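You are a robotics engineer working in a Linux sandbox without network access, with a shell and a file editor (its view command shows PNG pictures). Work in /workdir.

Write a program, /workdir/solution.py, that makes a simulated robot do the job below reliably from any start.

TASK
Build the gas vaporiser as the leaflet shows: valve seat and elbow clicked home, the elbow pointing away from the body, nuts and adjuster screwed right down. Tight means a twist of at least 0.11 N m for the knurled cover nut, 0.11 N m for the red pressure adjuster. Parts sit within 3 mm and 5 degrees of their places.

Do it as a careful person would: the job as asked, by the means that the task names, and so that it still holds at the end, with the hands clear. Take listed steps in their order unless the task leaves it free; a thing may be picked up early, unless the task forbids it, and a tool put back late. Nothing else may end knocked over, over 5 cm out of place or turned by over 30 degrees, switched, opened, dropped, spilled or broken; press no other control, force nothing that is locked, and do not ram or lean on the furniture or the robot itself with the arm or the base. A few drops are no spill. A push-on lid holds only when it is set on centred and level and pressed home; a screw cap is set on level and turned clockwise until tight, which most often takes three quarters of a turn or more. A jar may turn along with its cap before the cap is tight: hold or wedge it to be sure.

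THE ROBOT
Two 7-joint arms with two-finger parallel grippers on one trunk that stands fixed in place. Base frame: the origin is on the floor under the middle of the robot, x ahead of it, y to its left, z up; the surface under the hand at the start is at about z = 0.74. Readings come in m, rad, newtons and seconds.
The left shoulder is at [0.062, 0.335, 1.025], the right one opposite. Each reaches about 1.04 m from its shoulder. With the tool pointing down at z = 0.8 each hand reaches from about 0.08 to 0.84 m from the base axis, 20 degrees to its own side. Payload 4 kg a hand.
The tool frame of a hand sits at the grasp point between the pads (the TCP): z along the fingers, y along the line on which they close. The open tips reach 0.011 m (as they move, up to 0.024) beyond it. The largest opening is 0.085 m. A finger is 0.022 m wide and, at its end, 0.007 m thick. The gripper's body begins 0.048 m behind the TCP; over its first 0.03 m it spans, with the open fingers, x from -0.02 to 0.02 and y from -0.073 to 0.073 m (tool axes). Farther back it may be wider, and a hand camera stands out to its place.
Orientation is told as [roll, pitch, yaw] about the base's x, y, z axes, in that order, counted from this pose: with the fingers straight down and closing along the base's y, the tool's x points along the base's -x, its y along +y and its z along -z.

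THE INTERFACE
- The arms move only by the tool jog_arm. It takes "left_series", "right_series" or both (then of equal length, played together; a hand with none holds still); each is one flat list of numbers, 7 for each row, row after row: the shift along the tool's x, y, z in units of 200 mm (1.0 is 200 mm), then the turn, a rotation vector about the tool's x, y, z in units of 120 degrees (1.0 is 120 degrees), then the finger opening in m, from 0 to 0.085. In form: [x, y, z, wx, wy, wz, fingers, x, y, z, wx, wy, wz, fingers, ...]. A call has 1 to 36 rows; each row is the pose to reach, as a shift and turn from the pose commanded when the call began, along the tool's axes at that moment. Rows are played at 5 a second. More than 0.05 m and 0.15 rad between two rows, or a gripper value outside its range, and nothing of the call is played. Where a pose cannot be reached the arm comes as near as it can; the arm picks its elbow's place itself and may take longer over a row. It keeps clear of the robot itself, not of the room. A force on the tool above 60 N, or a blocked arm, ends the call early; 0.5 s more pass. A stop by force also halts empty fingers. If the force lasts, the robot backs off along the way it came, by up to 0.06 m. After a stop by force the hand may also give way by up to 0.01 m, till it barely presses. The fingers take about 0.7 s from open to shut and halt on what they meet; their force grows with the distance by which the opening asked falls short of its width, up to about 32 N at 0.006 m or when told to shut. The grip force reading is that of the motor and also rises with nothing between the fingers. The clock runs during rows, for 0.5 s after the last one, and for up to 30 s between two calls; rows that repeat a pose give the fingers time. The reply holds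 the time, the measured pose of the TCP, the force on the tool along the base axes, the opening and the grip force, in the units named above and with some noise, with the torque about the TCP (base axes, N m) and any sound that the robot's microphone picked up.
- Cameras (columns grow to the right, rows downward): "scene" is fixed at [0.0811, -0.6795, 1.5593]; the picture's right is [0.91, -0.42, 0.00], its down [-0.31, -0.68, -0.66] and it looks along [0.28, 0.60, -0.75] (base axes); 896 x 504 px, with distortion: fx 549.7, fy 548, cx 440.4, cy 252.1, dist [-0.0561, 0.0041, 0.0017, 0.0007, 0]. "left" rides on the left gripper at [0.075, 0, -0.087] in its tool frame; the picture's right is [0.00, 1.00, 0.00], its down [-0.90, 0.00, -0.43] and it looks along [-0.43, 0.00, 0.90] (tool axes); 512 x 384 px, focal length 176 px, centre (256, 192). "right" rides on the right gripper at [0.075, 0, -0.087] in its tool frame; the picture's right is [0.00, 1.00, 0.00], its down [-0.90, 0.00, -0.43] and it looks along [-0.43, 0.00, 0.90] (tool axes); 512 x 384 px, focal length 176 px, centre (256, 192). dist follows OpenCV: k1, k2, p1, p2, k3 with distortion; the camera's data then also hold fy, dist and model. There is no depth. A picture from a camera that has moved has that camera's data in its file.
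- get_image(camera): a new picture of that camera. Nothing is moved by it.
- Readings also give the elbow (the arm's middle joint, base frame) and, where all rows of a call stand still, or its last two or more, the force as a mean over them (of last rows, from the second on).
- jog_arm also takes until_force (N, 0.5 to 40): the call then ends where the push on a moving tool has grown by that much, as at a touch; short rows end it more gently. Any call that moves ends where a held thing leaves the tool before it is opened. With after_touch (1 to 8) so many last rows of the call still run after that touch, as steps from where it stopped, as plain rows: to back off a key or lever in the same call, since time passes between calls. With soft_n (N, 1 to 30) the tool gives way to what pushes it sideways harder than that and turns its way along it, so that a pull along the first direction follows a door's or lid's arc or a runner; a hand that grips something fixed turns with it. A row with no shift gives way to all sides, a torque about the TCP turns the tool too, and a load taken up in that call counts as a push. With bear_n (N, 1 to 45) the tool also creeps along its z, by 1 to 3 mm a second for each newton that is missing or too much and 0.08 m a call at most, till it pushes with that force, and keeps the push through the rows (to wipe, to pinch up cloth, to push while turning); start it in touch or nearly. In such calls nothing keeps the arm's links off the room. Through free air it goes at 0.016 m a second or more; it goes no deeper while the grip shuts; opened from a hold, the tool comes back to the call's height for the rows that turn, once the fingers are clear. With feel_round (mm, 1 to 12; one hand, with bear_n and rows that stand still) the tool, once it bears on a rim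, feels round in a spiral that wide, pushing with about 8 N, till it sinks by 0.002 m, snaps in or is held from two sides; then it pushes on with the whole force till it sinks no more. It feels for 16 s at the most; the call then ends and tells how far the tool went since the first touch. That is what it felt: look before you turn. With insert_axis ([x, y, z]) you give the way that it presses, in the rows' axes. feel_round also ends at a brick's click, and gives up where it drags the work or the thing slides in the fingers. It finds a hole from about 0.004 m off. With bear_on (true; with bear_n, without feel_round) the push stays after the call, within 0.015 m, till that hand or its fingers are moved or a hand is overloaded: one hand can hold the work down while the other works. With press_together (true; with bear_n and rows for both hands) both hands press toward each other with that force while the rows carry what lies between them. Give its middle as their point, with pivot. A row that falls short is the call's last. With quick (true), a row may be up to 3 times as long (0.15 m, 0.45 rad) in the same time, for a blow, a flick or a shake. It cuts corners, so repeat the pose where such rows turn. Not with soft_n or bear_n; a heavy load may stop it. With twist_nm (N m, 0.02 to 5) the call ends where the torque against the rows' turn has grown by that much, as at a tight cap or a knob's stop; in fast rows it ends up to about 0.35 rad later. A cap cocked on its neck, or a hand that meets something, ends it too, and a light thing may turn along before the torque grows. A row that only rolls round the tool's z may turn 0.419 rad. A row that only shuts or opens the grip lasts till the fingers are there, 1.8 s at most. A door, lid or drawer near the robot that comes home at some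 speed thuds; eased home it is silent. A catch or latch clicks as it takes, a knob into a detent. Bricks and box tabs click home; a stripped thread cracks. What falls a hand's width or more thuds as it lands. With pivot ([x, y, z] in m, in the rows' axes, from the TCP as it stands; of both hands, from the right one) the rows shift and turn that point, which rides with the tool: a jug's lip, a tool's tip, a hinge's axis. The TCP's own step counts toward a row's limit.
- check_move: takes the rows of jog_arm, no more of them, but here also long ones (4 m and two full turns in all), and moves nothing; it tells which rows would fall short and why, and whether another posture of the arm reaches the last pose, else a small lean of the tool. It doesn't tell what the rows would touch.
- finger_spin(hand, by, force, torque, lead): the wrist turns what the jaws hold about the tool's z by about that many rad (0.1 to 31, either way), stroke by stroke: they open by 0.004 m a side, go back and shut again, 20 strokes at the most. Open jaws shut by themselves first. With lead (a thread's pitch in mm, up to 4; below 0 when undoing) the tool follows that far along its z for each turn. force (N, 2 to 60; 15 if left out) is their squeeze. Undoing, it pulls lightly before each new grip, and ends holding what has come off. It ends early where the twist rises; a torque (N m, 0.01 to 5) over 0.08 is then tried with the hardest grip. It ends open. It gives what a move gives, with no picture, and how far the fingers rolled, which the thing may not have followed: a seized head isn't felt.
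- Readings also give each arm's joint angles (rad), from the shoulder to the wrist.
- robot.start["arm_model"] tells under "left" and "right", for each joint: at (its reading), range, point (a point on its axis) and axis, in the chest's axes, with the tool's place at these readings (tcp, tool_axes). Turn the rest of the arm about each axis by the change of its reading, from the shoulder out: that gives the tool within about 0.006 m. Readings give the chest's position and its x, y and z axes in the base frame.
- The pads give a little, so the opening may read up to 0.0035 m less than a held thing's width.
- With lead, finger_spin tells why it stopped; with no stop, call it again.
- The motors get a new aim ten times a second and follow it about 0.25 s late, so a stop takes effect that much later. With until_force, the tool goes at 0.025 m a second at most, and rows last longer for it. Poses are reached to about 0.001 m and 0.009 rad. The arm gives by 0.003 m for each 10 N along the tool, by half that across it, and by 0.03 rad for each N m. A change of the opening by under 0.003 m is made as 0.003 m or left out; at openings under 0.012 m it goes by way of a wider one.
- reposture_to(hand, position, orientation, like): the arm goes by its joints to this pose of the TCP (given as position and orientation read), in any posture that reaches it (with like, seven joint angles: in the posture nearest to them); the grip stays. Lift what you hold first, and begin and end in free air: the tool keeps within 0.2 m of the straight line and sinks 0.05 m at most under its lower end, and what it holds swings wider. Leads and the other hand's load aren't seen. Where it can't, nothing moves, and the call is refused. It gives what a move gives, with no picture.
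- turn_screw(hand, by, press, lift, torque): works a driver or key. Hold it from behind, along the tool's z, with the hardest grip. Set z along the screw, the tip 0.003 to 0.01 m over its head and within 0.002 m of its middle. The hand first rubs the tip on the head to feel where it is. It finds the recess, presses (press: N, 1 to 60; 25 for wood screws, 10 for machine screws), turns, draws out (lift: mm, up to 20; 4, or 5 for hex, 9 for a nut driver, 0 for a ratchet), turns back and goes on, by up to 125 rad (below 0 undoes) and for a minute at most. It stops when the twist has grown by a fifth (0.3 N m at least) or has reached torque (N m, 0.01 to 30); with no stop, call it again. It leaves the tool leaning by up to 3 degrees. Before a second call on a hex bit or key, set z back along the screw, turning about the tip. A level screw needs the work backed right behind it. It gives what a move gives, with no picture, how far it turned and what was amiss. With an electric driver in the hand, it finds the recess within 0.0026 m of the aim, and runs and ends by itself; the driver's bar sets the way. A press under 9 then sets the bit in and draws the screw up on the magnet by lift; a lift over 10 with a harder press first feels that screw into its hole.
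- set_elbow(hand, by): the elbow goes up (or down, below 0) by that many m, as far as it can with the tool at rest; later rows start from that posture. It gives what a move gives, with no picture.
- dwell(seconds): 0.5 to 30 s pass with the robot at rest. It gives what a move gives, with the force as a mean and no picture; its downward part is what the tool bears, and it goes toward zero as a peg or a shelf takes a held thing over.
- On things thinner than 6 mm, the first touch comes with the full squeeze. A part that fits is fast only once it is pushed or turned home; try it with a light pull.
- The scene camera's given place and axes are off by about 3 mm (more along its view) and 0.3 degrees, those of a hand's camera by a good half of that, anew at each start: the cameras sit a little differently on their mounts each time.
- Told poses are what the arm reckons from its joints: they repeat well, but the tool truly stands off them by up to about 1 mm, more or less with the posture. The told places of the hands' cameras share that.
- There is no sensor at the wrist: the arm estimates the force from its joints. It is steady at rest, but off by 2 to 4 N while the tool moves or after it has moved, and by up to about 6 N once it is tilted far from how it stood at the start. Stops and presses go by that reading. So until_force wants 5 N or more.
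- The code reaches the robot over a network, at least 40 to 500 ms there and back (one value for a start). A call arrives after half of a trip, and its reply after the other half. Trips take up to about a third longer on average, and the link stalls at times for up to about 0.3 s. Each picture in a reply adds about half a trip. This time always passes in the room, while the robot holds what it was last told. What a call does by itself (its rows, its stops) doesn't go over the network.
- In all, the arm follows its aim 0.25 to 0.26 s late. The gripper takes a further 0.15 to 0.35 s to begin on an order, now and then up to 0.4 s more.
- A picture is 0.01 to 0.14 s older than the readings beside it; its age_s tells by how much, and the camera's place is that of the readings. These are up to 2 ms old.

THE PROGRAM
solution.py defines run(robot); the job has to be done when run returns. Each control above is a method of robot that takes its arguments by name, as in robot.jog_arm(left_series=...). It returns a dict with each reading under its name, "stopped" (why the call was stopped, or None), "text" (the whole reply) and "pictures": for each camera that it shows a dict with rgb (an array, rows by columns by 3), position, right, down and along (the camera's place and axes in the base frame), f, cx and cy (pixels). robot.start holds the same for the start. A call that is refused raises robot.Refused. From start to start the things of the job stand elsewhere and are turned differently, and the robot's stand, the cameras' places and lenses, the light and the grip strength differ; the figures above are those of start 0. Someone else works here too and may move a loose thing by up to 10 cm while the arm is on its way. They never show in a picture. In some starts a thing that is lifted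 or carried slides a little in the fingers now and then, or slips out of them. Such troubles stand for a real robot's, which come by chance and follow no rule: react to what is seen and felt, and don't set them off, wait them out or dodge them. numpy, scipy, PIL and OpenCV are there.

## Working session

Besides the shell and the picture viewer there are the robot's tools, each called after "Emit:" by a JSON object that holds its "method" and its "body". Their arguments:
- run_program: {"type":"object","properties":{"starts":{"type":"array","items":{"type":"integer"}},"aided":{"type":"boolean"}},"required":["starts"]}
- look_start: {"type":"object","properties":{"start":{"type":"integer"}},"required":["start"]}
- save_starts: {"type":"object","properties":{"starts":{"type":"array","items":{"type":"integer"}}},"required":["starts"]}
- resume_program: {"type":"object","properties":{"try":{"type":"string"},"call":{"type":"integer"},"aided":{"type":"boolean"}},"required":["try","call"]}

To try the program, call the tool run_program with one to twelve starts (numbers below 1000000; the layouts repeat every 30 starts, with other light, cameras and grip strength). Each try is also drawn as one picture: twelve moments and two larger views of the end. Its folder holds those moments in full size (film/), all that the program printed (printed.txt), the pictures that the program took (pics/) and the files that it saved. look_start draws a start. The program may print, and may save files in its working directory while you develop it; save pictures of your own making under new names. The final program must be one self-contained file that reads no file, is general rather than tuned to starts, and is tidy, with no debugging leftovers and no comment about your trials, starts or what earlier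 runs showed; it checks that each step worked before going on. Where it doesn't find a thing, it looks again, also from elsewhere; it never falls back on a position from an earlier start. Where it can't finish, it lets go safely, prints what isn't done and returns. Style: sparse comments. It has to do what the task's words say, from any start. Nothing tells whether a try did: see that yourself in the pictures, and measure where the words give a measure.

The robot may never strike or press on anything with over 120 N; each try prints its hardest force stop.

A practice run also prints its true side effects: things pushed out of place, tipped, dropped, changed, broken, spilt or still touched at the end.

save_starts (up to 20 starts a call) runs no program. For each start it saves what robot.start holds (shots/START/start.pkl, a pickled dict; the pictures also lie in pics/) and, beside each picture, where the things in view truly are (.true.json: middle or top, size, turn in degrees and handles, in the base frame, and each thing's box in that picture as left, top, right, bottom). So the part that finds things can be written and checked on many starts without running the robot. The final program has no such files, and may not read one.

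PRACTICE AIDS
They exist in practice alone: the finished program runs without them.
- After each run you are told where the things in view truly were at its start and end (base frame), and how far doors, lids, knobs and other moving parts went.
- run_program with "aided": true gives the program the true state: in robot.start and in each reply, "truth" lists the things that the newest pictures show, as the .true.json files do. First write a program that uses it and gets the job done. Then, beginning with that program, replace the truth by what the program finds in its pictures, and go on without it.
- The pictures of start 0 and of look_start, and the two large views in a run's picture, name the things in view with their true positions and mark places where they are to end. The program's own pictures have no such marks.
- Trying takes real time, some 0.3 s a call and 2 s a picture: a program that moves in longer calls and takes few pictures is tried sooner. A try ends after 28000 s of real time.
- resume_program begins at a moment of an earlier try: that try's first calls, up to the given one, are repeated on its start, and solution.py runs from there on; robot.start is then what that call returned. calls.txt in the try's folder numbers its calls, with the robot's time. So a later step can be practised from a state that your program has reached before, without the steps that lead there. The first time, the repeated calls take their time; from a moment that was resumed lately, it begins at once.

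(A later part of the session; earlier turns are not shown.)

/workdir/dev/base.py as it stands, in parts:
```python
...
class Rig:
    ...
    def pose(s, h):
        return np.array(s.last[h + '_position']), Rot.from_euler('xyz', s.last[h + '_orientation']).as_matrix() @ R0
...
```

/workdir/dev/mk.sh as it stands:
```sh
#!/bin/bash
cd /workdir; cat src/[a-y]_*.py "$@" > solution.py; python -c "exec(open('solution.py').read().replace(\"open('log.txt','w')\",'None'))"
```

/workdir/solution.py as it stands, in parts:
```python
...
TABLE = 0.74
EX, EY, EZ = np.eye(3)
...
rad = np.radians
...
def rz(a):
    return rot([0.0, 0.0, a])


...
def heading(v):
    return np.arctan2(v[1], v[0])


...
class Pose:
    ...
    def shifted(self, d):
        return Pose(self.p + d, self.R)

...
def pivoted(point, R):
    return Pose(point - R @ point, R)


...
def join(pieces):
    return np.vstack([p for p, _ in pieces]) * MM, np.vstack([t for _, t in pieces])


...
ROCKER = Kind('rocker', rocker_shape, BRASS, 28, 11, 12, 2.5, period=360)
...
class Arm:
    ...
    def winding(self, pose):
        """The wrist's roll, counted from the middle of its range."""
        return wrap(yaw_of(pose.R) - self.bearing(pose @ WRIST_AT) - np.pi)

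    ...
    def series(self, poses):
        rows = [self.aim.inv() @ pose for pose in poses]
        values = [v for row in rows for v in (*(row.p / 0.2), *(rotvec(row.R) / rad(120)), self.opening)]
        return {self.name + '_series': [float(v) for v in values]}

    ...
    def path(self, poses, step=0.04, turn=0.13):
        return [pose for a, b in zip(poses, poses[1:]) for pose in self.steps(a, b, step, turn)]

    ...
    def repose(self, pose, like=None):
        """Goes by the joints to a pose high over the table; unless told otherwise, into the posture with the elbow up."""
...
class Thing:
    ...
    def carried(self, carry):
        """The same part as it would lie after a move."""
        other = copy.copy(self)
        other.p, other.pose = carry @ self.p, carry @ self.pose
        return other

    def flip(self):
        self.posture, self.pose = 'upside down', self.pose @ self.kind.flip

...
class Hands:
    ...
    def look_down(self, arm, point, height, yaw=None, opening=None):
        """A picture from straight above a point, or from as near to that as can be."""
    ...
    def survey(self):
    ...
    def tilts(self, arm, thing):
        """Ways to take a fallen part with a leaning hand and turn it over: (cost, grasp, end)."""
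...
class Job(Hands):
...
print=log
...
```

```bash
cd /workdir && sed -n '/forced drop/,$p' runs/039_start188/log.txt | cut -c1-150 | sed -n '1,200p' | tail -62 | head -32; echo; sed -n 236,300p src/f_job.py; sed -n 22,258p src/d_arm.py | sed -n '20,125p'
```

```text
Trying again: forced
== 87.5 rocker
  inspect left rocker upright [0.467 0.268] s0.59 v18 err(0.1 -0.8) tilt0
    hand v19 (-13.6 0.0 27.0) d(-0.3 -0.3 1.2)
NOTE held, true tilt 0
NOTE forced drop at (195.4 -52.8 120.7)
  NOTE fell_in False
Trying again: forced
== 110.0 rocker
  inspect right rocker upright [ 0.472 -0.191] s0.61 v21 err(-0.3 -0.9) tilt0
    hand v22 (-13.3 0.0 26.3) d(-0.1 0.4 0.4)
NOTE held, true tilt 0
NOTE forced drop at (40.0 -15.6 119.4)
  NOTE fell_in False
Trying again: forced
== 135.1 rocker
  inspect right rocker upright [ 0.491 -0.084] s0.48 v24 err(0.2 -0.6) tilt178
  turn_up
  relocate
  set_down
  inspect right rocker upright [ 0.475 -0.125] s0.52 v26 err(0.3 -1.4) tilt178
  turn_up
  set_down
Trying again: the right arm does not reach its pose
Trying again: the right arm does not get clear
  set_down
Trying again: the right arm does not reach its pose
Trying again: the right arm does not get clear
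  set_down
Trying again: the right arm does not reach its pose
  NOTE unwind
  set_down

        self.travel(arm, grasp, min(0.085, opening), descend=False)
        if arm.feel(grasp, 8):
            if grope and arm.tool.p[2] > grasp.p[2] + 0.003:
                arm.bear(8, feel_round=3)
                arm.move(arm.aim.shifted(max(0, grasp.p[2] - arm.aim.p[2]) * EZ))
            if arm.tool.p[2] > grasp.p[2] + slack:
                raise Blocked('a finger came down on something')
            arm.ease()
        arm.grip(0)
        return arm.width

    def take(self, arm, thing, grasp):
        """Comes down on a part, shuts the fingers on it and lifts it."""
        width = pinch(thing)[1]
        self.misses += 1
        if not -0.003 < self.close_on(arm, grasp, width + 0.016) - width < 0.002:
            self.bench.dropped.add(thing.kind)
            raise Setback(f'the fingers missed the {thing.kind.name}')
        self.misses = 0
        self.bench.forget(thing)
        arm.hold = Hold(thing, arm.tool, arm.width)
        arm.rise(0.02)
        return arm.hold

    def in_hand(self, arm, view):
        """How far a picture shows the held part off its place between the fingers; raises if it has slid."""
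        hold, hidden = arm.hold, view.held
        shape = posed(hold.kind.shape, Pose((0, 0, 0), hold.pose.R))
        sigma, view.held = [4e-4, 1e-3, 2e-3, 0, 0, 0.02 * bool(hold.kind.period)], ()
        fits = [fit([view], shape, view.tool @ Pose(hold.pose.p + sag * EZ), sigma, (2, 2, 1.5, 1.5))
                for sag in (0, 0.003, 0.006)]
        pose, score = fits[np.argmax([score for _, score in fits] - np.array([0, 0.03, 0.06]))]
        view.held, off = hidden, view.tool.inv() @ pose.p - hold.pose.p
        hold.sag = off[2] if hold.sag is None else hold.sag
        if score < 0.3 or norm(off[:2]) > 0.0018 or off[2] > min(hold.sag + 0.0023, 0.0038):
            raise Setback(f'the {hold.kind.name} has slid in the fingers')
        return off

    def set_down(self, arm, pose):
        """Lowers the held part to the table with the tool near a pose, lets go and looks how it has come to lie."""
        hold = arm.hold
        self.travel(arm, pose, descend=False)
        arm.go(pose.shifted(0.02 * EZ), step=0.02)
        arm.feel(pose.shifted(-0.04 * EZ), 6, 0.002)
        arm.release(0.014)
        self.last_seen = at_height(arm.tool @ hold.pose.p, TABLE)
        self.bench.dropped.add(hold.kind)
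        arm.rise(0.05)
        self.bench.notice(Patches(self.look_down(arm, self.last_seen, 0.17)))

    def free_spots(self, thing):
        """Spots on the table with room for a part, the handiest first."""
        spots = [np.array([x, y, TABLE]) for x in np.arange(0.3, 0.66, 0.025) for y in np.arange(-0.4, 0.4, 0.025)]
        spots.sort(key=lambda p: norm(p - thing.p) + norm(p - (0.48, 0, TABLE)))
        return (p for p in spots if self.bench.free(p, thing.kind.radius + 0.01, thing))

    def put_aside(self, arm):
        """Sets the held part on a free spot, whichever way it hangs. A rocker on its side is canted to fall flat."""
        hold = arm.hold
        hang = max(tip_reach(hold.width) + 0.003, hold.spheres[:, 2:].sum(1).max())
        cant = rad(-28) * round(hold.pose.R[1, 2]) * (hold.kind is ROCKER)
        for p in self.free_spots(hold.thing):
            for turn in rad([0, 45, -45, 90, -90, 180]):
                pose = Pose(p + hang * EZ, down(yaw_of(arm.aim.R) + turn) @ rot(cant * EX))
                if self.cost(arm, pose) < 2:
            return np.c_[self.pose @ P, np.full(len(P), 0.008)]
        return np.r_[self.pose @ (0, 0, kind.height / 2), np.hypot(kind.radius, kind.height / 2)][None]


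class Arm:
    def __init__(self, job, name):
        self.job, self.robot, self.name = job, job.robot, name
        self.side = 1 if name == 'left' else -1
        start = job.reading
        self.chest, self.model = Pose(start['chest position'], np.transpose(start['chest axes'])), start['arm_model'][name]
        self.shoulder = self.chest @ self.model['point'][1]
        self.parking = Pose((0.48, self.side * 0.48, 1.0), down(self.side * np.pi / 2))
        self.mount, self.offsets, self.hold = np.zeros(6), [np.zeros(3)], None
        self.aim, self.opening = self.tool, min(0.085, self.width)

    def read(self, what):
        return np.array(self.job.reading[f'{self.name}_{what}'])

    @property
    def tool(self):
        """The measured pose, in the frame in which the camera's places are told."""
        R = Rotation.from_euler('xyz', self.read('orientation')).as_matrix() @ TOOL_DOWN
        return Pose(self.read('position') + np.median(self.offsets[-25:], axis=0), R)

    @property
    def width(self):
        return float(self.read('width'))

    @property
    def contorted(self):
        q = self.read('joint angles')
        return q[5] < 0.3 or max(abs(q[2]), abs(q[4])) > 1.3

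    def pose_at(self, angles):
        pose = self.chest
        for angle, at, point, axis in zip(angles, self.model['at'], self.model['point'], self.model['axis']):
            pose = pose @ pivoted(np.array(point), rot(np.multiply(axis, angle - at)))
        return pose @ Pose(self.model['tcp'], np.transpose(self.model['tool_axes']))

    def bearing(self, p):
        return heading(np.asarray(p)[:2] - self.shoulder[:2])

    def stretch(self, pose):
        return norm(pose @ WRIST_AT - self.shoulder)

    def winding(self, pose):
        """The wrist's roll, counted from the middle of its range."""
        return wrap(yaw_of(pose.R) - self.bearing(pose @ WRIST_AT) - np.pi)

    def crossing(self, pose):
        """The angle by which the arm points across the trunk."""
        return -self.side * self.bearing(pose @ WRIST_AT)

    def elbows(self, pose):
        """The elbow at its highest, and as far to the left as a leaning hand may take it."""
        stretch, fingers = self.stretch(pose), pose.R[:, 2]
        out = unit(pose @ WRIST_AT - self.shoulder)
        left = unit(np.cross(EZ, out))
        up = np.cross(out, left)
        along = (stretch ** 2 + UPPER_ARM ** 2 - FOREARM ** 2) / (2 * stretch)
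        swivel = min(np.pi / 2, np.arctan2(-fingers @ left, -fingers @ up) + 0.5)
        return [self.shoulder + along * out + np.sqrt(UPPER_ARM ** 2 - along ** 2) * side
                for side in (up, np.cos(swivel) * up + np.sin(swivel) * left)]

    def keeps_off_wall(self, pose):
        wrist = pose @ WRIST_AT
        return not leaning(pose) or (max(self.elbows(pose)[1][1], wrist[1] + 0.1) < WALL and wrist[0] < 0.72)

    def reaches(self, pose):
        if not 0.262 < self.stretch(pose) < 0.715 or abs(self.winding(pose)) > rad(152) or self.crossing(pose) > rad(62):
            return False
        bend = np.arccos(unit(pose @ WRIST_AT - self.elbows(pose)[0]) @ pose.R[:, 2])
        return not leaning(pose) or (0.45 < bend < 1.9 and self.keeps_off_wall(pose))

    def spheres(self, poses, opening=None):
        local = hand_spheres(self.opening if opening is None else opening)
        if self.hold:
            local = np.vstack([hand_spheres(self.hold.width), self.hold.spheres])
        return np.array([pose @ local[:, :3] for pose in poses]), local[:, 3]

    def look(self):
        view = View(self.robot.get_image(camera=self.name)['pictures'][self.name], self.width, self.mount)
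        self.offsets.append(view.tool.p - self.read('position'))
        if self.hold:
            view.held = self.hold.spheres
        return view

    def series(self, poses):
        rows = [self.aim.inv() @ pose for pose in poses]
        values = [v for row in rows for v in (*(row.p / 0.2), *(rotvec(row.R) / rad(120)), self.opening)]
        return {self.name + '_series': [float(v) for v in values]}

    def call(self, control, **arguments):
        """Runs a control that moves the arm; returns why it stopped, if it did."""
        try:
            self.job.reading = reply = control(**arguments)
        except self.robot.Refused as refusal:
            raise Setback(f'the {self.name} arm refused a move: {refusal}') from refusal
        self.job.clicks += bool(re.search('heard:.*(snap|click)', reply['text']))
        return reply['stopped']

    def play(self, poses, opening=None, **options):
        """Plays poses as rows; returns why the call stopped, if it did."""
        self.opening = self.opening if opening is None else float(np.clip(opening, 0, 0.085))
        stopped = self.call(self.robot.jog_arm, **self.series(poses), **options)
        self.aim = self.tool if stopped or 'bear_n' in options else poses[-1]
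```

```bash
cd /workdir && cat dev/tr.sh; bash dev/tr.sh 039_start188 243 300 | cut -c1-260 | head -50; sed -n 1,2p runs/039_start188/calls.txt | cut -c1-200; ls runs/039_start188 runs/039_start188/views | head -30
```

```text
#!/bin/bash
# trace lines of a run between two times
awk -v a=$2 -v b=$3 '$2>=a && $2<=b' /workdir/runs/$1*/trace.txt | sed -E 's/ q\[[^]]*\]//; s/; the commanded pose is now the measured one//; s/the force on the tool changed by as much as was asked/touch/; s/jog_arm //; s/\{\} //; s/, /,/g' | cut -c1-${4:-200}
148 243.6 rocker right [0.4741,-0.1956,0.8235] [0.0,-0.005,-1.573] F[-0.2,0.1,2.5] w0.0259 | 
150 250.1 rocker right [0.4747,-0.0754,0.8249] [0.002,0.005,1.822] F[0.6,0.4,0.4] w0.0288 | 
151 251.3 rocker right [0.475,-0.0656,0.8224] [0.0,0.003,1.571] F[1.4,-0.4,1.7] w0.0288 | 
154 253.6 rocker right [0.4748,-0.0658,0.825] [0.0,0.003,1.571] F[1.2,-0.4,0.4] w0.0288 | 
155 255.2 rocker right [0.4751,-0.0853,0.8252] [0.005,0.208,2.178] F[1.0,-0.3,1.4] w0.0288 | 
156 256.8 rocker right [0.4743,-0.1054,0.8255] [0.0,0.402,2.779] F[1.0,-0.2,0.4] w0.0288 | 
157 258.4 rocker right [0.4744,-0.1252,0.8252] [0.007,0.602,-2.899] F[2.9,-1.7,0.8] w0.0288 | 
158 260.0 rocker right [0.474,-0.1451,0.8258] [0.007,0.803,-2.295] F[1.5,-0.9,1.6] w0.0288 | 
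159 261.6 rocker right [0.4746,-0.1652,0.8258] [-0.002,1.004,-1.695] F[1.1,0.8,1.8] w0.0288 | 
160 262.4 rocker right [0.4749,-0.1694,0.8256] [-0.001,1.047,-1.573] F[-0.7,1.3,2.0] w0.0288 | 
161 265.6 rocker {'until_force': 8} right [0.4749,-0.1695,0.7636] [-0.001,1.047,-1.573] F[0.9,0.8,3.1] w0.0288 | 
162 266.8 rocker right [0.4748,-0.1695,0.7637] [-0.001,1.047,-1.573] F[1.0,0.9,3.2] w0.0119 | 
163 267.9 rocker right [0.4746,-0.1694,0.7834] [-0.002,1.045,-1.573] F[0.7,2.1,1.7] w0.0119 |  || inhand (-1.2 -0.6 34.7) tilt 178 z [0.758,0.771]
164 268.9 rocker right [0.4741,-0.1692,0.8257] [-0.004,1.045,-1.574] F[0.5,0.3,1.5] w0.0119 |  || inhand (-1.5 -0.1 34.6) tilt 178 z [0.8,0.813]
165 270.5 rocker right [0.4766,-0.1702,0.8254] [-0.003,0.67,-2.082] F[1.7,0.9,0.6] w0.0119 |  || inhand (-1.6 -0.6 35.0) tilt 161 z [0.783,0.811]
166 272.6 rocker right [0.4792,-0.1716,0.8248] [0.002,0.292,-2.583] F[0.5,0.0,2.5] w0.0119 |  || inhand (-1.1 0.2 35.0) tilt 139 z [0.769,0.813]
167 274.2 rocker right [0.4809,-0.1727,0.8248] [0.006,-0.086,-3.091] F[1.1,0.5,1.9] w0.0119 |  || inhand (-0.9 -0.1 35.0) tilt 117 z [0.763,0.817]
168 275.8 rocker right [0.4838,-0.1734,0.826] [-0.002,-0.457,2.696] F[-1.6,2.1,-1.0] w0.0119 |  || inhand (-2.0 0.2 35.5) tilt 96 z [0.767,0.823]
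169 277.1 rocker right [0.482,-0.1747,0.8252] [-0.012,-0.594,2.517] F[0.0,2.0,0.4] w0.0119 |  || inhand (-1.8 0.1 35.2) tilt 88 z [0.769,0.825]
170 277.9 rocker right [0.4817,-0.1755,0.8249] [-0.014,-0.602,2.501] F[0.0,1.7,0.6] w0.0119 |  || inhand (-1.4 0.4 34.8) tilt 88 z [0.769,0.825]
171 278.7 rocker right [0.481,-0.1758,0.8248] [-0.026,-0.608,2.499] F[-1.6,1.4,-0.3] w0.0119 |  || inhand (-1.4 -0.6 34.9) tilt 88 z [0.769,0.825]
172 279.5 rocker right [0.4802,-0.1769,0.8245] [-0.032,-0.622,2.489] F[-1.6,1.0,-0.4] w0.0119 |  || inhand (-1.3 -0.1 34.8) tilt 87 z [0.769,0.825]
173 280.3 rocker right [0.479,-0.178,0.836] [-0.029,-0.621,2.489] F[-0.6,0.8,1.9] w0.0119 |  || inhand (-1.5 -0.4 34.3) tilt 87 z [0.78,0.837]
174 281.1 rocker right [0.4735,-0.1781,0.8593] [-0.041,-0.619,2.503] F[-0.5,2.6,0.8] w0.0119 |  || inhand (-1.8 -0.1 34.8) tilt 87 z [0.803,0.86]
175 282.6 rocker right [0.4737,-0.1449,0.8375] [-0.012,-0.223,2.491] F[1.1,-0.9,1.3] w0.0119 |  || inhand (-1.3 -0.2 34.6) tilt 110 z [0.776,0.832]
176 283.4 rocker right [0.4728,-0.143,0.8362] [-0.014,-0.197,2.491] F[0.8,-1.3,1.0] w0.0119 |  || inhand (-1.6 0.6 35.2) tilt 111 z [0.774,0.83]
177 284.2 rocker right [0.4719,-0.1408,0.8357] [-0.009,-0.173,2.499] F[0.2,-1.3,2.3] w0.0119 |  || inhand (-1.5 0.0 35.5) tilt 113 z [0.774,0.829]
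178 285.2 rocker right [0.4706,-0.1424,0.8824] [-0.018,-0.169,2.506] F[0.0,0.7,-0.4] w0.0119 |  || inhand (-1.2 0.4 35.1) tilt 113 z [0.82,0.876]
179 286.2 rocker right [0.4647,-0.1438,0.9137] [-0.017,-0.171,2.508] F[1.4,-0.6,-0.6] w0.0119 |  || inhand (-1.4 0.1 35.5) tilt 113 z [0.852,0.907]
180 288.8 rocker reposture_to {'hand': 'right','position': [0.6422393883396442,-0.20036124845186132,0.9283751546295179],'orientation': [-0.41847780776357046,0.2598521714494859,2.811164248229264],'like
181 291.2 rocker reposture_to {'hand': 'right','position': [0.7750005150179764,-0.3122305186782659,1.0166280650429167],'orientation': [-0.5703574562233427,0.8122675349393016,2.6857345678905533],'like'
182 293.7 rocker reposture_to {'hand': 'right','position': [0.7991379383555918,-0.47776048782121605,1.1066252859159527],'orientation': [-0.5790645840515222,1.1385944988989514,2.353917661262081],'like'
183 296.5 rocker reposture_to {'hand': 'right','position': [0.7224544938264734,-0.5979414854667482,1.1348136697833744],'orientation': [-0.2767402888923778,1.1241691477203397,2.3073766363625348],'like'
184 299.1 rocker reposture_to {'hand': 'right','position': [0.6117442311138732,-0.5902596740114152,1.12426367256058],'orientation': [-0.011089878487377192,0.8320134848598753,2.4929661720482623],'like'
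1 2.8 s reposture_to
2 7.3 s reposture_to
runs/039_start188:
calls.txt
film
film.png
log.txt
pics
printed.txt
solution.py
trace.txt
views

runs/039_start188/views:
001.pkl
002.pkl
003.pkl
004.pkl
005.pkl
006.pkl
007.pkl
008.pkl
009.pkl
010.pkl
011.pkl
012.pkl
013.pkl
014.pkl
015.pkl
016.pkl
017.pkl
018.pkl
```

```bash
cd /workdir && tail -22 runs/039_start184/log.txt | cut -c1-170; bash dev/tr.sh 039_start184 0 9999 170 | grep -n "inhand\|feel_round" | tail -22 | cut -c1-175; grep -c check_move runs/039_start181/calls.txt; sed -n 143,258p src/d_arm.py
```

```text
== 541.6 rocker
    body v57 d(0.2 -3.2 -0.0) 1.9 s0.12
  NOTE stray rocker v57 s0.75 at(-9.8 -134.1 28.1) tilt15 truth(-10.7 -133.8 28.0) tilt168
  NOTE retrieve
Trying again: a finger came down on something
== 583.5 rocker
    body v61 d(-0.1 -3.1 0.0) 1.7 s0.14
  NOTE stray rocker v61 s0.73 at(-10.7 -134.6 29.0) tilt11 truth(-10.7 -133.8 28.0) tilt168
  NOTE retrieve
Trying again: a finger came down on something
== 626.9 rocker
    body v65 d(-4.2 2.4 0.0) -1.5 s0.13
  NOTE stray rocker v65 s0.73 at(-10.2 -134.3 28.7) tilt14 truth(-10.7 -133.8 28.0) tilt168
  NOTE retrieve
Trying again: a finger came down on something
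== 669.6 rocker
    body v69 d(0.4 -3.0 -0.0) 1.6 s0.13
  NOTE stray rocker v69 s0.74 at(-11.0 -134.6 29.2) tilt10 truth(-10.7 -133.8 28.0) tilt168
  NOTE retrieve
Trying again: a finger came down on something
Not done: rocker (a finger came down on something)
END 717.2 done 0 real 1805
23:40 80.1 rocker left [0.3145,0.2269,0.7862] [0.002,-0.004,2.456] F[1.5,-1.1,0.2] w0.012 |  || inhand (13.8 0.2 20.1) tilt 0 z [0.76,0.771]
24:42 81.2 rocker left [0.3154,0.2272,0.8244] [0.002,-0.004,2.457] F[0.3,-0.8,0.6] w0.012 |  || inhand (14.1 0.4 20.3) tilt 0 z [0.798,0.809]
25:43 83.5 rocker left [0.5264,0.0384,0.8585] [0.354,-0.006,2.461] F[-1.0,0.9,-0.8] w0.012 |  || inhand (14.3 -0.1 20.7) tilt 20 z [0.83,0.849]
96:146 481.2 rocker {'bear_n': 8,'feel_round': 3} left [0.5245,0.0177,0.7858] [-0.018,0.007,2.849] F[0.7,-0.9,8.2] w0.0336 | the left tool went since the first touch: [-0.00
101:152 488.1 rocker left [0.5237,0.017,0.8521] [-0.016,0.002,2.85] F[0.4,-0.9,-6.0] w0.0076 |  || inhand (-2.0 -10.4 31.3) tilt 174 z [0.813,0.83]
102:153 488.9 rocker left [0.5241,0.0183,0.8553] [-0.016,0.002,2.85] F[1.1,0.3,-8.3] w0.0076 |  || inhand (-2.3 -10.0 30.5) tilt 174 z [0.816,0.833]
103:154 490.2 rocker left [0.3757,0.0016,0.8568] [0.0,0.009,2.843] F[2.9,0.2,-6.4] w0.0076 |  || inhand (-2.1 -10.3 30.8) tilt 174 z [0.818,0.835]
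104:155 491.4 rocker left [0.3744,0.0002,0.8132] [0.0,0.0,2.843] F[0.3,0.9,-8.0] w0.0076 |  || inhand (-2.3 -9.5 30.2) tilt 174 z [0.774,0.791]
49
        """Plays poses as rows; returns why the call stopped, if it did."""
        self.opening = self.opening if opening is None else float(np.clip(opening, 0, 0.085))
        stopped = self.call(self.robot.jog_arm, **self.series(poses), **options)
        self.aim = self.tool if stopped or 'bear_n' in options else poses[-1]
        if self.hold and (self.width < self.hold.width / 2 or 'left the tool' in (stopped or '')):
            raise Dropped(f'the {self.hold.kind.name} slipped out of the fingers', self.tool.p)
        return stopped

    def steps(self, a, b, step=0.04, turn=0.13):
        """Poses from a to b; the yaw goes the way round that the wrist allows."""
        yaws = [self.bearing(x @ WRIST_AT) + np.pi + self.winding(x) for x in (a, b)]
        if abs(wrap(yaws[1] - yaws[0])) < 0.3:
            yaws[1] = yaws[0] + wrap(yaws[1] - yaws[0])
        lean = rz(-yaws[0]) @ a.R
        change = rotvec(rz(-yaws[1]) @ b.R @ lean.T)
        n = int(max(norm(b.p - a.p) / step, np.hypot(yaws[1] - yaws[0], norm(change)) / turn)) + 1
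        return [Pose(a.p + k * (b.p - a.p), rz(yaws[0] + k * (yaws[1] - yaws[0])) @ rot(k * change) @ lean)
                for k in np.arange(1, n + 1) / n]

    def path(self, poses, step=0.04, turn=0.13):
        return [pose for a, b in zip(poses, poses[1:]) for pose in self.steps(a, b, step, turn)]

    def can_follow(self, targets):
        poses = self.path([self.aim, *targets], 0.25, 0.5)
        try:
            return 'every row is in reach' in self.robot.check_move(**self.series(poses))['text']
        except self.robot.Refused:
            return False

    def move(self, *targets, opening=None, step=0.04, **options):
        poses = self.path([self.aim, *targets], step)
        while poses:
            limit = 0.7 if any(map(leaning, poses[:36])) else 2.9
            far_round = [norm(rotvec(self.aim.R.T @ pose.R)) > limit for pose in poses[:36]]
            n = far_round.index(True) if any(far_round) else len(far_round)
            stopped = self.play(poses[:n], opening, **options)
            if self.read('elbow')[1] > WALL - 0.06:
                self.call(self.robot.set_elbow, hand=self.name, by=0.12)
            if stopped:
                return stopped
            poses = poses[n:]
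        return None

    def resync(self):
        """In free air the commanded pose is the measured one, give or take the joints' friction."""
        shift, turn = self.tool.p - self.aim.p, rotvec(self.tool.R @ self.aim.R.T)
        far = norm(shift) > 0.002 or norm(turn) > 0.014
        share = 1.0 if far else 0.3
        self.aim = Pose(self.aim.p + share * shift, rot(share * turn) @ self.aim.R)
        return far

    def go(self, *targets, **options):
        """A move through free air that has to arrive."""
        for _ in range(3):
            stopped = self.move(*targets, **options)
            if stopped and 'left the tool' not in stopped:
                raise Blocked(f'the {self.name} arm was stopped: {stopped}')
            if not stopped and not self.resync():
                return
            targets = targets[-1:]
        if norm(self.tool.p - targets[-1].p) > 0.005 or norm(rotvec(self.tool.R.T @ targets[-1].R)) > 0.05:
            raise Stalled(f'the {self.name} arm does not reach its pose')

    def rise(self, by):
        self.go(self.aim.shifted(by * EZ), step=0.02)

    def feel(self, goal, force=7, step=0.005):
        """Moves slowly towards a pose; returns whether it touched something first."""
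        return self.move(goal, step=step, until_force=force) is not None

    def bear(self, force, **options):
        self.play([self.aim] * 8, bear_n=force, **options)

    def ease(self):
        """Takes the push off the tool."""
        push = self.read('contact_force')[2]
        if push > 5:
            self.play([self.aim.shifted(0.0003 * (push - 3) * EZ)] * 2)
        self.aim = self.tool

    def grip(self, opening):
        self.play([self.aim], opening)

    def release(self, by):
        self.hold = None
        self.grip(self.width + by)

    def settle(self, goal, point, tolerance=0.00025):
        """Comes down to a pose till a point of the tool is sideways exactly where it would be there."""
        want, aim = goal @ point, goal
        for attempt in range(5):
            above = aim.shifted(0.004 * EZ)
            if self.move(above, above, aim):
                raise Setback(f'the {self.name} arm was stopped on its way down')
            error = want - self.tool @ point
            if norm(error[:2]) < tolerance * (1 + 0.25 * attempt):
                break
            aim = aim.shifted(error * (0.9 if attempt == 0 else 0.6))

    def spin(self, by, torque, lead):
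        """Turns what is between the jaws clockwise; returns how far, and whether the twist was reached."""
        self.hold = None
        stopped = self.call(self.robot.finger_spin, hand=self.name, by=by, force=20, torque=torque, lead=lead)
        self.aim, self.opening = self.tool, self.width
        rolled = re.search(r'fingers rolled: (-?[\d.]+)', self.job.reading['text'])
        return float(rolled.group(1)) if rolled else 0.0, 'twist' in (stopped or '')

    def repose(self, pose, like=None):
        """Goes by the joints to a pose high over the table; unless told otherwise, into the posture with the elbow up."""
        if like is None:
            like = [self.crossing(pose), 0.5, 0.0, 1.7, 0.0, 0.95, -self.side * self.winding(pose)]
        angles = Rotation.from_matrix(pose.R @ TOOL_DOWN).as_euler('xyz')
        self.call(self.robot.reposture_to, hand=self.name, position=pose.p.tolist(), orientation=angles.tolist(),
                  like=[float(v) for v in like])
        self.aim = pose
        self.resync()
```

```bash
cd /workdir && sed -n 575,645p src/f_job.py; sed -n 845,922p src/f_job.py
```

```text
        bench, kind = self.bench, step.kind
        if self.lost is not None:
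            arm, self.last_seen = self.nearest_arm(self.lost), self.lost
            bench.dropped.add(kind)
            known = [thing.p for thing in bench.things]
            bench.notice(Patches(self.look_down(arm, self.lost, 0.2, opening=0.085)))
            if not any(thing.kind is kind and thing.score > (0.7 if kind.rim else 0.45)
                       and all(norm(thing.p - p) > 0.005 for p in known) for thing in bench.things):
                self.recover_stray(step, self.lost)
        self.lost = self.sought = None
        if self.shaken and bench.done and bench.done[-1].kind in (ROCKER, SPRING, NYLON):
            last = bench.done[-1]
            self.find_body(self.active)
            if not self.sits(self.active, last):
                self.lost = bench.body.p
                bench.done.pop()
                raise Setback(f'the {last.kind.name} was knocked out of its place')
        self.shaken = False

    def fetch(self, step):
        """Ends with the step's part upright in a hand that reaches its place."""
        bench, kind = self.bench, step.kind
        for _ in range(10):
            known = self.seek(kind)
            if known is None:
                places = [self.last_seen] * int(norm(self.last_seen - bench.body.p) > 0.05) + [bench.body.p]
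                if any(self.recover_stray(step, p) for p in places + [big.p for big in bench.things if big.kind.rim]):
                    continue
                if kind in bench.dropped and norm(self.last_seen - bench.body.p) < 0.12:
                    self.pull_body(self.last_seen)
                bench.empty_grips.clear()
                raise Missing(f'the {kind.name} was not found')
            if known.posture == 'upright':
                planned, grasp, _ = self.plan(step, known, self.arms)
                arm = planned or self.nearest_arm(known.p)
            else:
                planned, grasp, arm = None, None, self.arm_to_turn(known)
            thing = self.inspect(arm, known, grasp and yaw_of(grasp.R))
            if thing is None:
                bench.missed.append(known.p)
                if kind in bench.dropped:
                    self.recover_stray(step, known.p)
                continue
            if self.misses > 1:
                self.misses = 0
                self.retrieve(thing)
                continue
            if kind is ELBOW and thing.posture == 'upright' and shows_bore(thing.view, thing.pose):
                thing.flip()
            if kind is ROCKER and kind in bench.dropped and shows_underside(thing.view, thing.pose):
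                thing.flip()
            _, grasp, grip = self.plan(step, thing, [arm]) if thing.posture == 'upright' else (None, None, None)
            if grasp and kind.necked and kind in bench.dropped and self.upside_down(arm, thing, grasp):
                thing.flip()
            if thing.posture != 'upright':
                self.turn_up(self.arm_to_turn(thing), thing)
            elif grasp:
                hold = self.take(arm, thing, grasp)
                if kind not in (COVER, ELBOW):
                    hold.pose.R = grip.R.T
                hold.pose.p[1] = 0
                hold.pose.p[1] = self.in_hand(arm, arm.look())[1]
                return arm
            elif planned or not self.plan(step, thing, self.arms)[0]:
                self.relocate(arm, thing, lambda there: 0 if self.plan(step, there, self.arms)[0] else np.inf)
        raise Setback(f'the {kind.name} could not be taken')

    def line_up(self, arm, step):
        """Brings the held part over its place; returns the tool's pose with the part about to enter."""
        bench, grip = self.bench, arm.hold.pose.inv()
        for _ in range(3):
        step = self.step
        if self.seat is None:
            self.put_in(step)
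        if step.lead:
            self.screw_down(self.active, step)
        elif step.clicks:
            self.click_home(self.active, step)
        self.bench.done.append(step)
        self.seat = None

    def recover(self, error):
        """Gets clear and puts down what is still in the hand."""
        arm = self.active
        if isinstance(error, Dropped):
            arm.hold, self.seat, self.lost = None, None, error.where
            self.shaken |= norm(self.lost - self.bench.body.p) < 0.08 + self.step.kind.radius
        if not arm.hold and arm.tool.p[2] < TABLE + 0.14:
            if arm.opening < 0.003 < arm.width:
                arm.grip(arm.width + 0.006)
            arm.move(arm.aim.shifted(0.05 * EZ), step=0.02)
            arm.resync()
        if isinstance(error, Stalled):
            self.park(arm)
        if arm.hold:
            self.lost = None
            try:
                self.put_aside(arm)
            except Blocked:
                self.lost = at_height(arm.tool.p, TABLE)
                arm.release(0.008)
                raise

    def attempt(self, action):
        error, patience = None, 22
        while patience > 0:
            try:
                if error and self.active:
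                    self.recover(error)
                return action()
            except Setback as setback:
                print(f'Trying again: {setback}')
                error = setback
                patience -= 4 if isinstance(error, Missing) else 1
        raise error

    def prepare(self):
        for arm in self.arms:
            arm.repose(arm.parking)
        self.active = None
        self.survey()
        for arm in self.arms[::-1]:
            self.calibrate(arm)

    def build(self):
        self.attempt(self.prepare)
        for _ in range(2 * len(STEPS)):
            self.attempt(self.install)
            if len(self.bench.done) == len(STEPS):
                return
        raise Setback('parts keep coming out of their places')

    def stand_clear(self):
        arm = self.active
        for action in (lambda: self.recover(None), lambda: arm.hold and arm.release(0.008), lambda: self.park(arm)):
            try:
                action()
            except Setback as setback:
                print(setback)


def run(robot):
    job = Job(robot)
    try:
        job.build()
    except Setback as error:
        print('Not done:', ', '.join(step.kind.name for step in STEPS if step not in job.bench.done), f'({error})')
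    if job.active:
        job.stand_clear()
```

```bash
cd /workdir && bash dev/tr.sh 039_start184 476 491 150; grep -n "def fit_body" -A16 src/f_job.py; echo; for r in runs/03[789]*; do awk '/until_force.: 14/{print}' $r/trace.txt | grep -o "F\[[^]]*\]" | sed -E 's/.*, *(-?[0-9.]+)\]/\1/'; done | sort -n | tr '\n' ' ' | cut -c1-900
```

```text
146 481.2 rocker {'bear_n': 8,'feel_round': 3} left [0.5245,0.0177,0.7858] [-0.018,0.007,2.849] F[0.7,-0.9,8.2] w0.0336 | the left tool went since the
147 482.0 rocker left [0.5245,0.0179,0.7858] [-0.018,0.007,2.849] F[0.6,-1.0,8.0] w0.0336 | 
148 483.0 rocker left [0.5244,0.0177,0.786] [-0.016,0.007,2.847] F[1.7,-2.1,5.1] w0.0333 | 
149 484.3 rocker left [0.5253,0.0153,0.7901] [-0.009,0.012,2.838] F[0.7,-1.2,12.9] w0.0151 | 
150 485.9 rocker {'until_force': 14} left [0.5233,0.0191,0.7908] [-0.016,0.006,2.848] F[1.8,-1.8,-6.5] w0.0132 | 
152 488.1 rocker left [0.5237,0.017,0.8521] [-0.016,0.002,2.85] F[0.4,-0.9,-6.0] w0.0076 |  || inhand (-2.0 -10.4 31.3) tilt 174 z [0.813,0.83]
153 488.9 rocker left [0.5241,0.0183,0.8553] [-0.016,0.002,2.85] F[1.1,0.3,-8.3] w0.0076 |  || inhand (-2.3 -10.0 30.5) tilt 174 z [0.816,0.833]
154 490.2 rocker left [0.3757,0.0016,0.8568] [0.0,0.009,2.843] F[2.9,0.2,-6.4] w0.0076 |  || inhand (-2.1 -10.3 30.8) tilt 174 z [0.818,0.835]
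175:    def fit_body(self, view, least=0.5):
176-        """The body's exact pose, if the picture shows it about where it was."""
177-        bench = self.bench
178-        body, _ = search(view, bench.shape, bench.body, 0.006, rad([-3, -1.5, 0, 1.5, 3]))
179-        body, score = fit([view], bench.shape, body, [2e-3, 2e-3, 5e-4, 0, 0, 0.03])
180-        return Pose(at_height(body.p, TABLE), body.R) if score > least else None
181-
182-    def find_body(self, arm, yaw=None):
183-        """Looks at the body from above, and round about if it is no longer there. Returns the picture."""
184-        bench, last = self.bench, self.bench.body.p
185-        for shift in [(0, 0, 0), (0, 0, 0), 0.1 * EY, -0.1 * EY, -0.1 * EX, 0.1 * EX]:
186-            view = self.look_down(arm, bench.body.p, 0.19, yaw)
187-            body = self.fit_body(view)
188-            if body:
189-                bench.body = body
190-                return view
191-            moved = bench.find_body([Patches(self.look_down(arm, last + shift, 0.28, yaw))])

-6.5 -3.4 -2.9 -2.4 -2.3 -2.3 -2.3 -2.2 -2.1 -2.1 -2.1 -2.0 -2.0 -2.0 -1.9 -1.8 -1.7 -1.7 -1.5 -1.4 -1.4 -1.4 -1.4 -1.4 -1.4 -1.3 -1.3 -1.3 -1.2 -1.2 -1.2 -1.1 -1.1 -1.1 -1.0 -1.0 -0.9 -0.9 -0.9 -0.9 -0.9 -0.9 -0.8 -0.8 -0.8 -0.8 -0.7 -0.7 -0.7 -0.6 -0.6 -0.6 -0.6 -0.6 -0.6 -0.6 -0.6 -0.6 -0.5 -0.5 -0.4 -0.4 -0.4 -0.4 -0.4 -0.3 -0.3 -0.3 -0.3 -0.3 -0.2 -0.2 -0.2 -0.2 -0.2 -0.1 -0.1 -0.1 -0.1 -0.1 -0.1 -0.1 -0.1 -0.1 0.0 0.0 0.0 0.1 0.1 0.1 0.1 0.1 0.2 0.3 0.3 0.3 0.3 0.4 0.4 0.4 0.4 0.4 0.5 0.5 0.6 0.6 0.6 0.7 0.8 0.8 0.9 0.9 1.0 1.0 1.3 1.3 1.5 1.9 2.0 5.8 
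```

```bash
cd /workdir && grep -n "check_move" runs/039_start181/calls.txt | head -3; grep -c . runs/039_start181/trace.txt; grep -i "check_move" runs/039_start181/trace.txt | cut -c1-420 | head -4; grep -n "check_move\|can_follow" dev/log.py | cut -c1-200; bash dev/tr.sh 039_start181 106 150 130 | head -24
```

```text
71:71 150.8 s check_move
72:72 151.2 s check_move
73:73 151.5 s check_move
589
48 106.0 rocker left [0.4604,-0.0663,0.9093] [0.002,0.0,0.962] F[1.3,0.5,0.3] w0.0 | 
49 110.0 rocker left [0.4796,0.4803,0.9973] [-0.002,0.005,1.571] F[0.6,0.5,-1.0] w0.0 | 
50 113.1 rocker right [0.4614,-0.1403,0.8525] [0.001,-0.003,-1.574] F[0.5,-0.2,0.3] w0.0853 | 
52 118.2 rocker right [0.3704,-0.1367,0.8225] [0.0,0.002,3.135] F[0.8,-0.1,-1.4] w0.0281 | 
54 121.9 rocker right [0.3705,-0.1366,0.8259] [0.0,0.003,3.135] F[0.8,-0.6,-0.5] w0.0281 | 
55 123.3 rocker right [0.4578,-0.1387,0.8251] [0.002,0.002,3.114] F[1.9,-2.5,-0.6] w0.0281 | 
56 126.6 rocker {'until_force': 8} right [0.4577,-0.1389,0.7673] [0.002,0.004,3.114] F[-0.5,-0.9,0.4] w0.0281 | 
57 128.7 rocker right [0.4577,-0.1389,0.7675] [0.002,0.003,3.105] F[0.4,-0.6,1.6] w0.0119 | 
58 129.9 rocker right [0.4572,-0.1387,0.7884] [0.002,0.005,3.105] F[0.6,0.6,0.2] w0.0119 |  || inhand (-12.3 0.7 23.3) tilt 178 z 
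59 131.2 rocker right [0.4576,-0.1385,0.8256] [0.0,-0.002,3.107] F[1.7,-0.6,1.7] w0.0119 |  || inhand (-12.6 -0.1 22.6) tilt 177 z
60 134.8 rocker right [0.5496,-0.1139,0.8253] [0.002,0.002,1.536] F[1.5,-1.4,0.3] w0.0119 |  || inhand (-12.0 -0.0 23.3) tilt 178 
61 136.1 rocker right [0.5493,-0.1144,0.7872] [0.002,0.002,1.536] F[0.7,-0.7,1.7] w0.0119 |  || inhand (-12.4 0.7 23.2) tilt 178 z
62 139.6 rocker {'until_force': 6} right [0.5495,-0.1138,0.7678] [0.002,0.002,1.536] F[0.3,-1.2,0.8] w0.0119 | stopped in row 13 (
63 141.0 rocker right [0.5495,-0.1136,0.7678] [0.002,0.002,1.536] F[0.6,-0.8,0.2] w0.0259 | 
64 142.5 rocker right [0.5495,-0.1138,0.818] [0.0,0.002,1.536] F[0.9,-1.3,1.0] w0.0259 | 
65 143.5 rocker right [0.5494,-0.114,0.8255] [0.002,0.002,1.536] F[0.6,-0.5,1.4] w0.0259 | 
66 145.2 rocker right [0.5534,-0.0247,0.823] [0.002,0.003,1.536] F[0.8,-2.5,1.2] w0.0259 | 
68 147.4 rocker right [0.5535,-0.0248,0.8253] [0.002,0.002,1.536] F[1.2,-0.1,0.0] w0.0259 | 
69 149.2 rocker right [0.5528,-0.026,0.822] [0.002,0.002,1.536] F[-0.2,-0.6,-0.2] w0.0292 | 
```

```bash
cd /workdir && cat > dev/x_map.py <<'E'
def run(robot):
    j=Job(robot)
    for arm in j.arms: arm.repose(arm.parking)
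    j.survey()
    t=next(t for t in j.bench.things if t.kind is ROCKER); t.flip()
    j.bench.things=[]; j.bench.body=j.bench.body.shifted(np.array([0.,0.9,0]))
    import time as T; t0=T.time()
    for name,p in [(1,(0.55,-0.1)),(1,(0.35,-0.12)),(1,(0.475,-0.14)),(1,(0.45,-0.3)),(0,(0.45,0.15)),(0,(0.55,0.1))]:
        arm=j.arms[name]; p=np.array([*p,TABLE])
        j.bench.body=Pose(np.array([0.5,0.45*(1 if name else -1),TABLE]),np.eye(3))
        j.look_down(arm,p,0.12)
        for turn in range(0,360,45):
            there=t.carried(Pose(p-t.p)@pivoted(t.p,rz(rad(turn)-heading(t.pose.R[:,0]))))
            out=[]
            for c,grasp,end in j.tilts(arm,there)[:4]:
                poses=arm.path([arm.aim,grasp.shifted(0.06*EZ),grasp,end.shifted(0.05*EZ),end],0.25,0.5)
                n1=len(arm.path([arm.aim,grasp.shifted(0.06*EZ),grasp],0.25,0.5))
                try: txt=robot.check_move(**arm.series(poses))['text']
                except robot.Refused as e: txt='REF '+str(e)
                out.append(f"c{c:.1f} w{np.degrees(arm.winding(grasp)):.0f}>{np.degrees(arm.winding(end)):.0f} "+('ok' if 'every row is in reach' in txt else f'n{n1}/{len(poses)} '+txt.replace('\n',' ')[:330]))
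            if out: print(arm.name,p[:2],turn,' | '.join(out))
        if T.time()-t0>200: break
E
bash dev/mk.sh dev/x_map.py && python -m py_compile solution.py
```

```text
(no output)
```

Emit:
{"method": "run_program", "body": {"starts": [181]}}

```text
start 181: the program ran to its end; ended at 110 s after 103 calls; force stops 0; side effects: none; picture: runs/040_start181/film.png
truly, at the start (base frame, m): vaporiser body middle [0.448, -0.004, 0.768], turned -90.0 degrees; bronze filter thimble middle [0.272, -0.048, 0.751], turned 56.0 degrees; valve rocker middle [0.406, 0.218, 0.745], turned -125.0 degrees; orange bossed diaphragm middle [0.509, 0.211, 0.749], turned 81.0 degrees; blue main spring middle [0.41, 0.134, 0.755], turned -27.0 degrees; nylon spring seat middle [0.412, 0.324, 0.747], turned -174.0 degrees; black tower cover middle [0.484, -0.209, 0.764], turned -84.0 degrees; brass valve seat middle [0.584, 0.057, 0.748], turned 25.0 degrees; knurled cover nut middle [0.304, -0.182, 0.746], turned -67.0 degrees; knurled cover nut middle [0.388, -0.143, 0.746], turned -122.0 degrees; knurled cover nut middle [0.305, -0.245, 0.746], turned -7.0 degrees; knurled cover nut middle [0.402, -0.343, 0.746], turned 136.0 degrees; red pressure adjuster middle [0.573, -0.035, 0.751], turned 34.0 degrees; green outlet elbow middle [0.529, -0.372, 0.751], turned -166.0 degrees; vaporiser leaflet middle [0.727, 0.05, 0.873], turned -92.0 degrees
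truly, at the end (base frame, m): vaporiser body middle [0.448, -0.004, 0.768], turned -90.0 degrees; bronze filter thimble middle [0.272, -0.048, 0.751], turned 56.0 degrees; valve rocker middle [0.406, 0.218, 0.745], turned -125.0 degrees; orange bossed diaphragm middle [0.509, 0.211, 0.749], turned 81.0 degrees; blue main spring middle [0.41, 0.134, 0.755], turned -27.0 degrees; nylon spring seat middle [0.412, 0.324, 0.747], turned -174.0 degrees; black tower cover middle [0.484, -0.209, 0.764], turned -84.0 degrees; brass valve seat middle [0.584, 0.057, 0.748], turned 25.0 degrees; knurled cover nut middle [0.304, -0.182, 0.746], turned -67.0 degrees; knurled cover nut middle [0.388, -0.143, 0.746], turned -122.0 degrees; knurled cover nut middle [0.305, -0.245, 0.746], turned -7.0 degrees; knurled cover nut middle [0.402, -0.343, 0.746], turned 136.0 degrees; red pressure adjuster middle [0.573, -0.035, 0.751], turned 34.0 degrees; green outlet elbow middle [0.529, -0.372, 0.751], turned -166.0 degrees; vaporiser leaflet middle [0.727, 0.05, 0.873], turned -92.0 degrees; length of timber middle [0.79, 0.47, 0.759], turned -86.0 degrees
2 w-130>-41 n8/14 right hand would fall short: row 4 (row 4: joint 4 at its end (1 is at the shoulder); short by 0.004 m and 0.122 rad; another posture of the arm reaches the last pose) | c1.6 w-130>-22 n8/14 right hand would fall short: row 4 (row 4: joint 4 at its end (1 is at the shoulder); short by 0.004 m and 0.122 rad; another posture of the arm reaches the last pose) | c1.7 w-130>-85 n8/14 right hand would fall short: row 4, 12, 13, 14 (row 4: joint 4 at its end (1 is at the shoulder); short by 0.004 m and 0.122 rad; another posture of the arm reaches the last pose)
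right [ 0.45 -0.3 ] 315 c1.8 w-99>-50 n7/13 right hand would fall short: row 4, 5, 6, 7, 8, 9 (row 4: joint 4 at its end (1 is at the shoulder); short by 0.016 m and 0.384 rad; another posture of the arm reaches the last pose) | c1.8 w-99>-31 n7/12 right hand would fall short: row 4, 5, 6, 7, 8 (row 4: joint 4 at its end (1 is at the shoulder); short by 0.016 m and 0.384 rad; another posture of the arm reaches the last pose) | c2.1 w-99>-71 n7/13 right hand would fall short: row 4, 5, 6, 7, 8, 9, 11, 12, 13 (row 4: joint 4 at its end (1 is at the shoulder); short by 0.016 m and 0.384 rad; another posture of the arm reaches the last pose) | c2.2 w-99>-13 n7/13 right hand would fall short: row 4, 5, 6, 7, 8, 9 (row 4: joint 4 at its end (1 is at the shoulder); short by 0.016 m and 0.384 rad; another posture of the arm reaches the last pose)
left [0.45 0.15] 90 c2.1 w141>56 n8/14 left hand would fall short: row 7, 8, 9 (row 7: joint 6, 7 at its end (1 is at the shoulder); short by 0.002 m and 0.489 rad; another posture of the arm reaches the last pose) | c3.4 w141>-40 n8/17 left hand would fall short: row 7, 8, 9 (row 7: joint 6, 7 at its end (1 is at the shoulder); short by 0.002 m and 0.489 rad; another posture of the arm reaches the last pose) | c3.8 w141>-61 n8/18 left hand would fall short: row 7, 8, 9 (row 7: joint 6, 7 at its end (1 is at the shoulder); short by 0.002 m and 0.489 rad; another posture of the arm reaches the last pose) | c4.2 w141>36 n8/14 left hand would fall short: row 7, 8, 9 (row 7: joint 6, 7 at its end (1 is at the shoulder); short by 0.002 m and 0.489 rad; another posture of the arm reaches the last pose)
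left [0.45 0.15] 225 c2.5 w-137>-32 ok | c2.5 w-137>-52 ok | c3.0 w-137>-75 ok
left [0.55 0.1 ] 0 c1.7 w51>60 ok | c2.3 w51>-44 ok | c2.5 w51>-66 ok | c2.8 w51>-94 ok
left [0.55 0.1 ] 45 c1.9 w103>74 ok | c3.2 w103>-54 ok | c3.4 w103>-79 ok | c3.5 w103>-110 ok
```

```bash
cd /workdir && sed -E 's/(right|left) hand would fall short: //g; s/ \(1 is at the shoulder\)//g; s/; another posture of the arm reaches the last pose//g; s/ at its end//g; s/short by [0-9.]+ m and //g; s/row [0-9]+: //g' runs/040_start181/printed.txt | awk -F' \\| ' '{print $1 " | " $2}' | cut -c1-190
```

```text
right [ 0.55 -0.1 ] 0 c1.7 w-51>-86 ok | c1.7 w-51>-60 ok
right [ 0.55 -0.1 ] 45 c1.5 w40>-72 ok | c1.7 w40>55 ok
right [ 0.55 -0.1 ] 90 c1.0 w97>45 ok | c1.1 w97>68 ok
right [ 0.55 -0.1 ] 315 c1.9 w-103>-74 ok | c2.2 w-103>-103 n7/13 row 11, 12, 13 (joint 7; 0.279 rad)
right [ 0.35 -0.12] 90 c1.9 w106>32 ok | 
right [ 0.35 -0.12] 135 c1.6 w134>6 ok | c1.8 w134>-29 ok
right [ 0.35 -0.12] 270 c3.1 w-150>-60 n8/14 row 3, 4 (joint 4; 0.244 rad) | c3.2 w-150>-40 n8/14 row 3, 4 (joint 4; 0.244 rad)
right [ 0.475 -0.14 ] 90 c0.7 w104>43 ok | c1.3 w104>-55 ok
right [ 0.475 -0.14 ] 135 c2.0 w136>54 ok | c2.1 w136>33 ok
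right [ 0.475 -0.14 ] 270 c2.1 w-140>-82 ok | c2.2 w-140>-58 ok
right [ 0.45 -0.3 ] 45 c2.3 w89>87 ok | 
right [ 0.45 -0.3 ] 90 c0.5 w124>54 ok | c0.9 w124>34 ok
right [ 0.45 -0.3 ] 135 c1.7 w151>64 ok | c2.0 w151>44 ok
right [ 0.45 -0.3 ] 270 c1.0 w-130>-61 n8/13 row 4 (joint 4; 0.122 rad) | c1.2 w-130>-41 n8/14 row 4 (joint 4; 0.122 rad)
right [ 0.45 -0.3 ] 315 c1.8 w-99>-50 n7/13 row 4, 5, 6, 7, 8, 9 (joint 4; 0.384 rad) | c1.8 w-99>-31 n7/12 row 4, 5, 6, 7, 8 (joint 4; 0.384 rad)
left [0.45 0.15] 90 c2.1 w141>56 n8/14 row 7, 8, 9 (joint 6, 7; 0.489 rad) | c3.4 w141>-40 n8/17 row 7, 8, 9 (joint 6, 7; 0.489 rad)
left [0.45 0.15] 225 c2.5 w-137>-32 ok | c2.5 w-137>-52 ok
left [0.55 0.1 ] 0 c1.7 w51>60 ok | c2.3 w51>-44 ok
left [0.55 0.1 ] 45 c1.9 w103>74 ok | c3.2 w103>-54 ok
```

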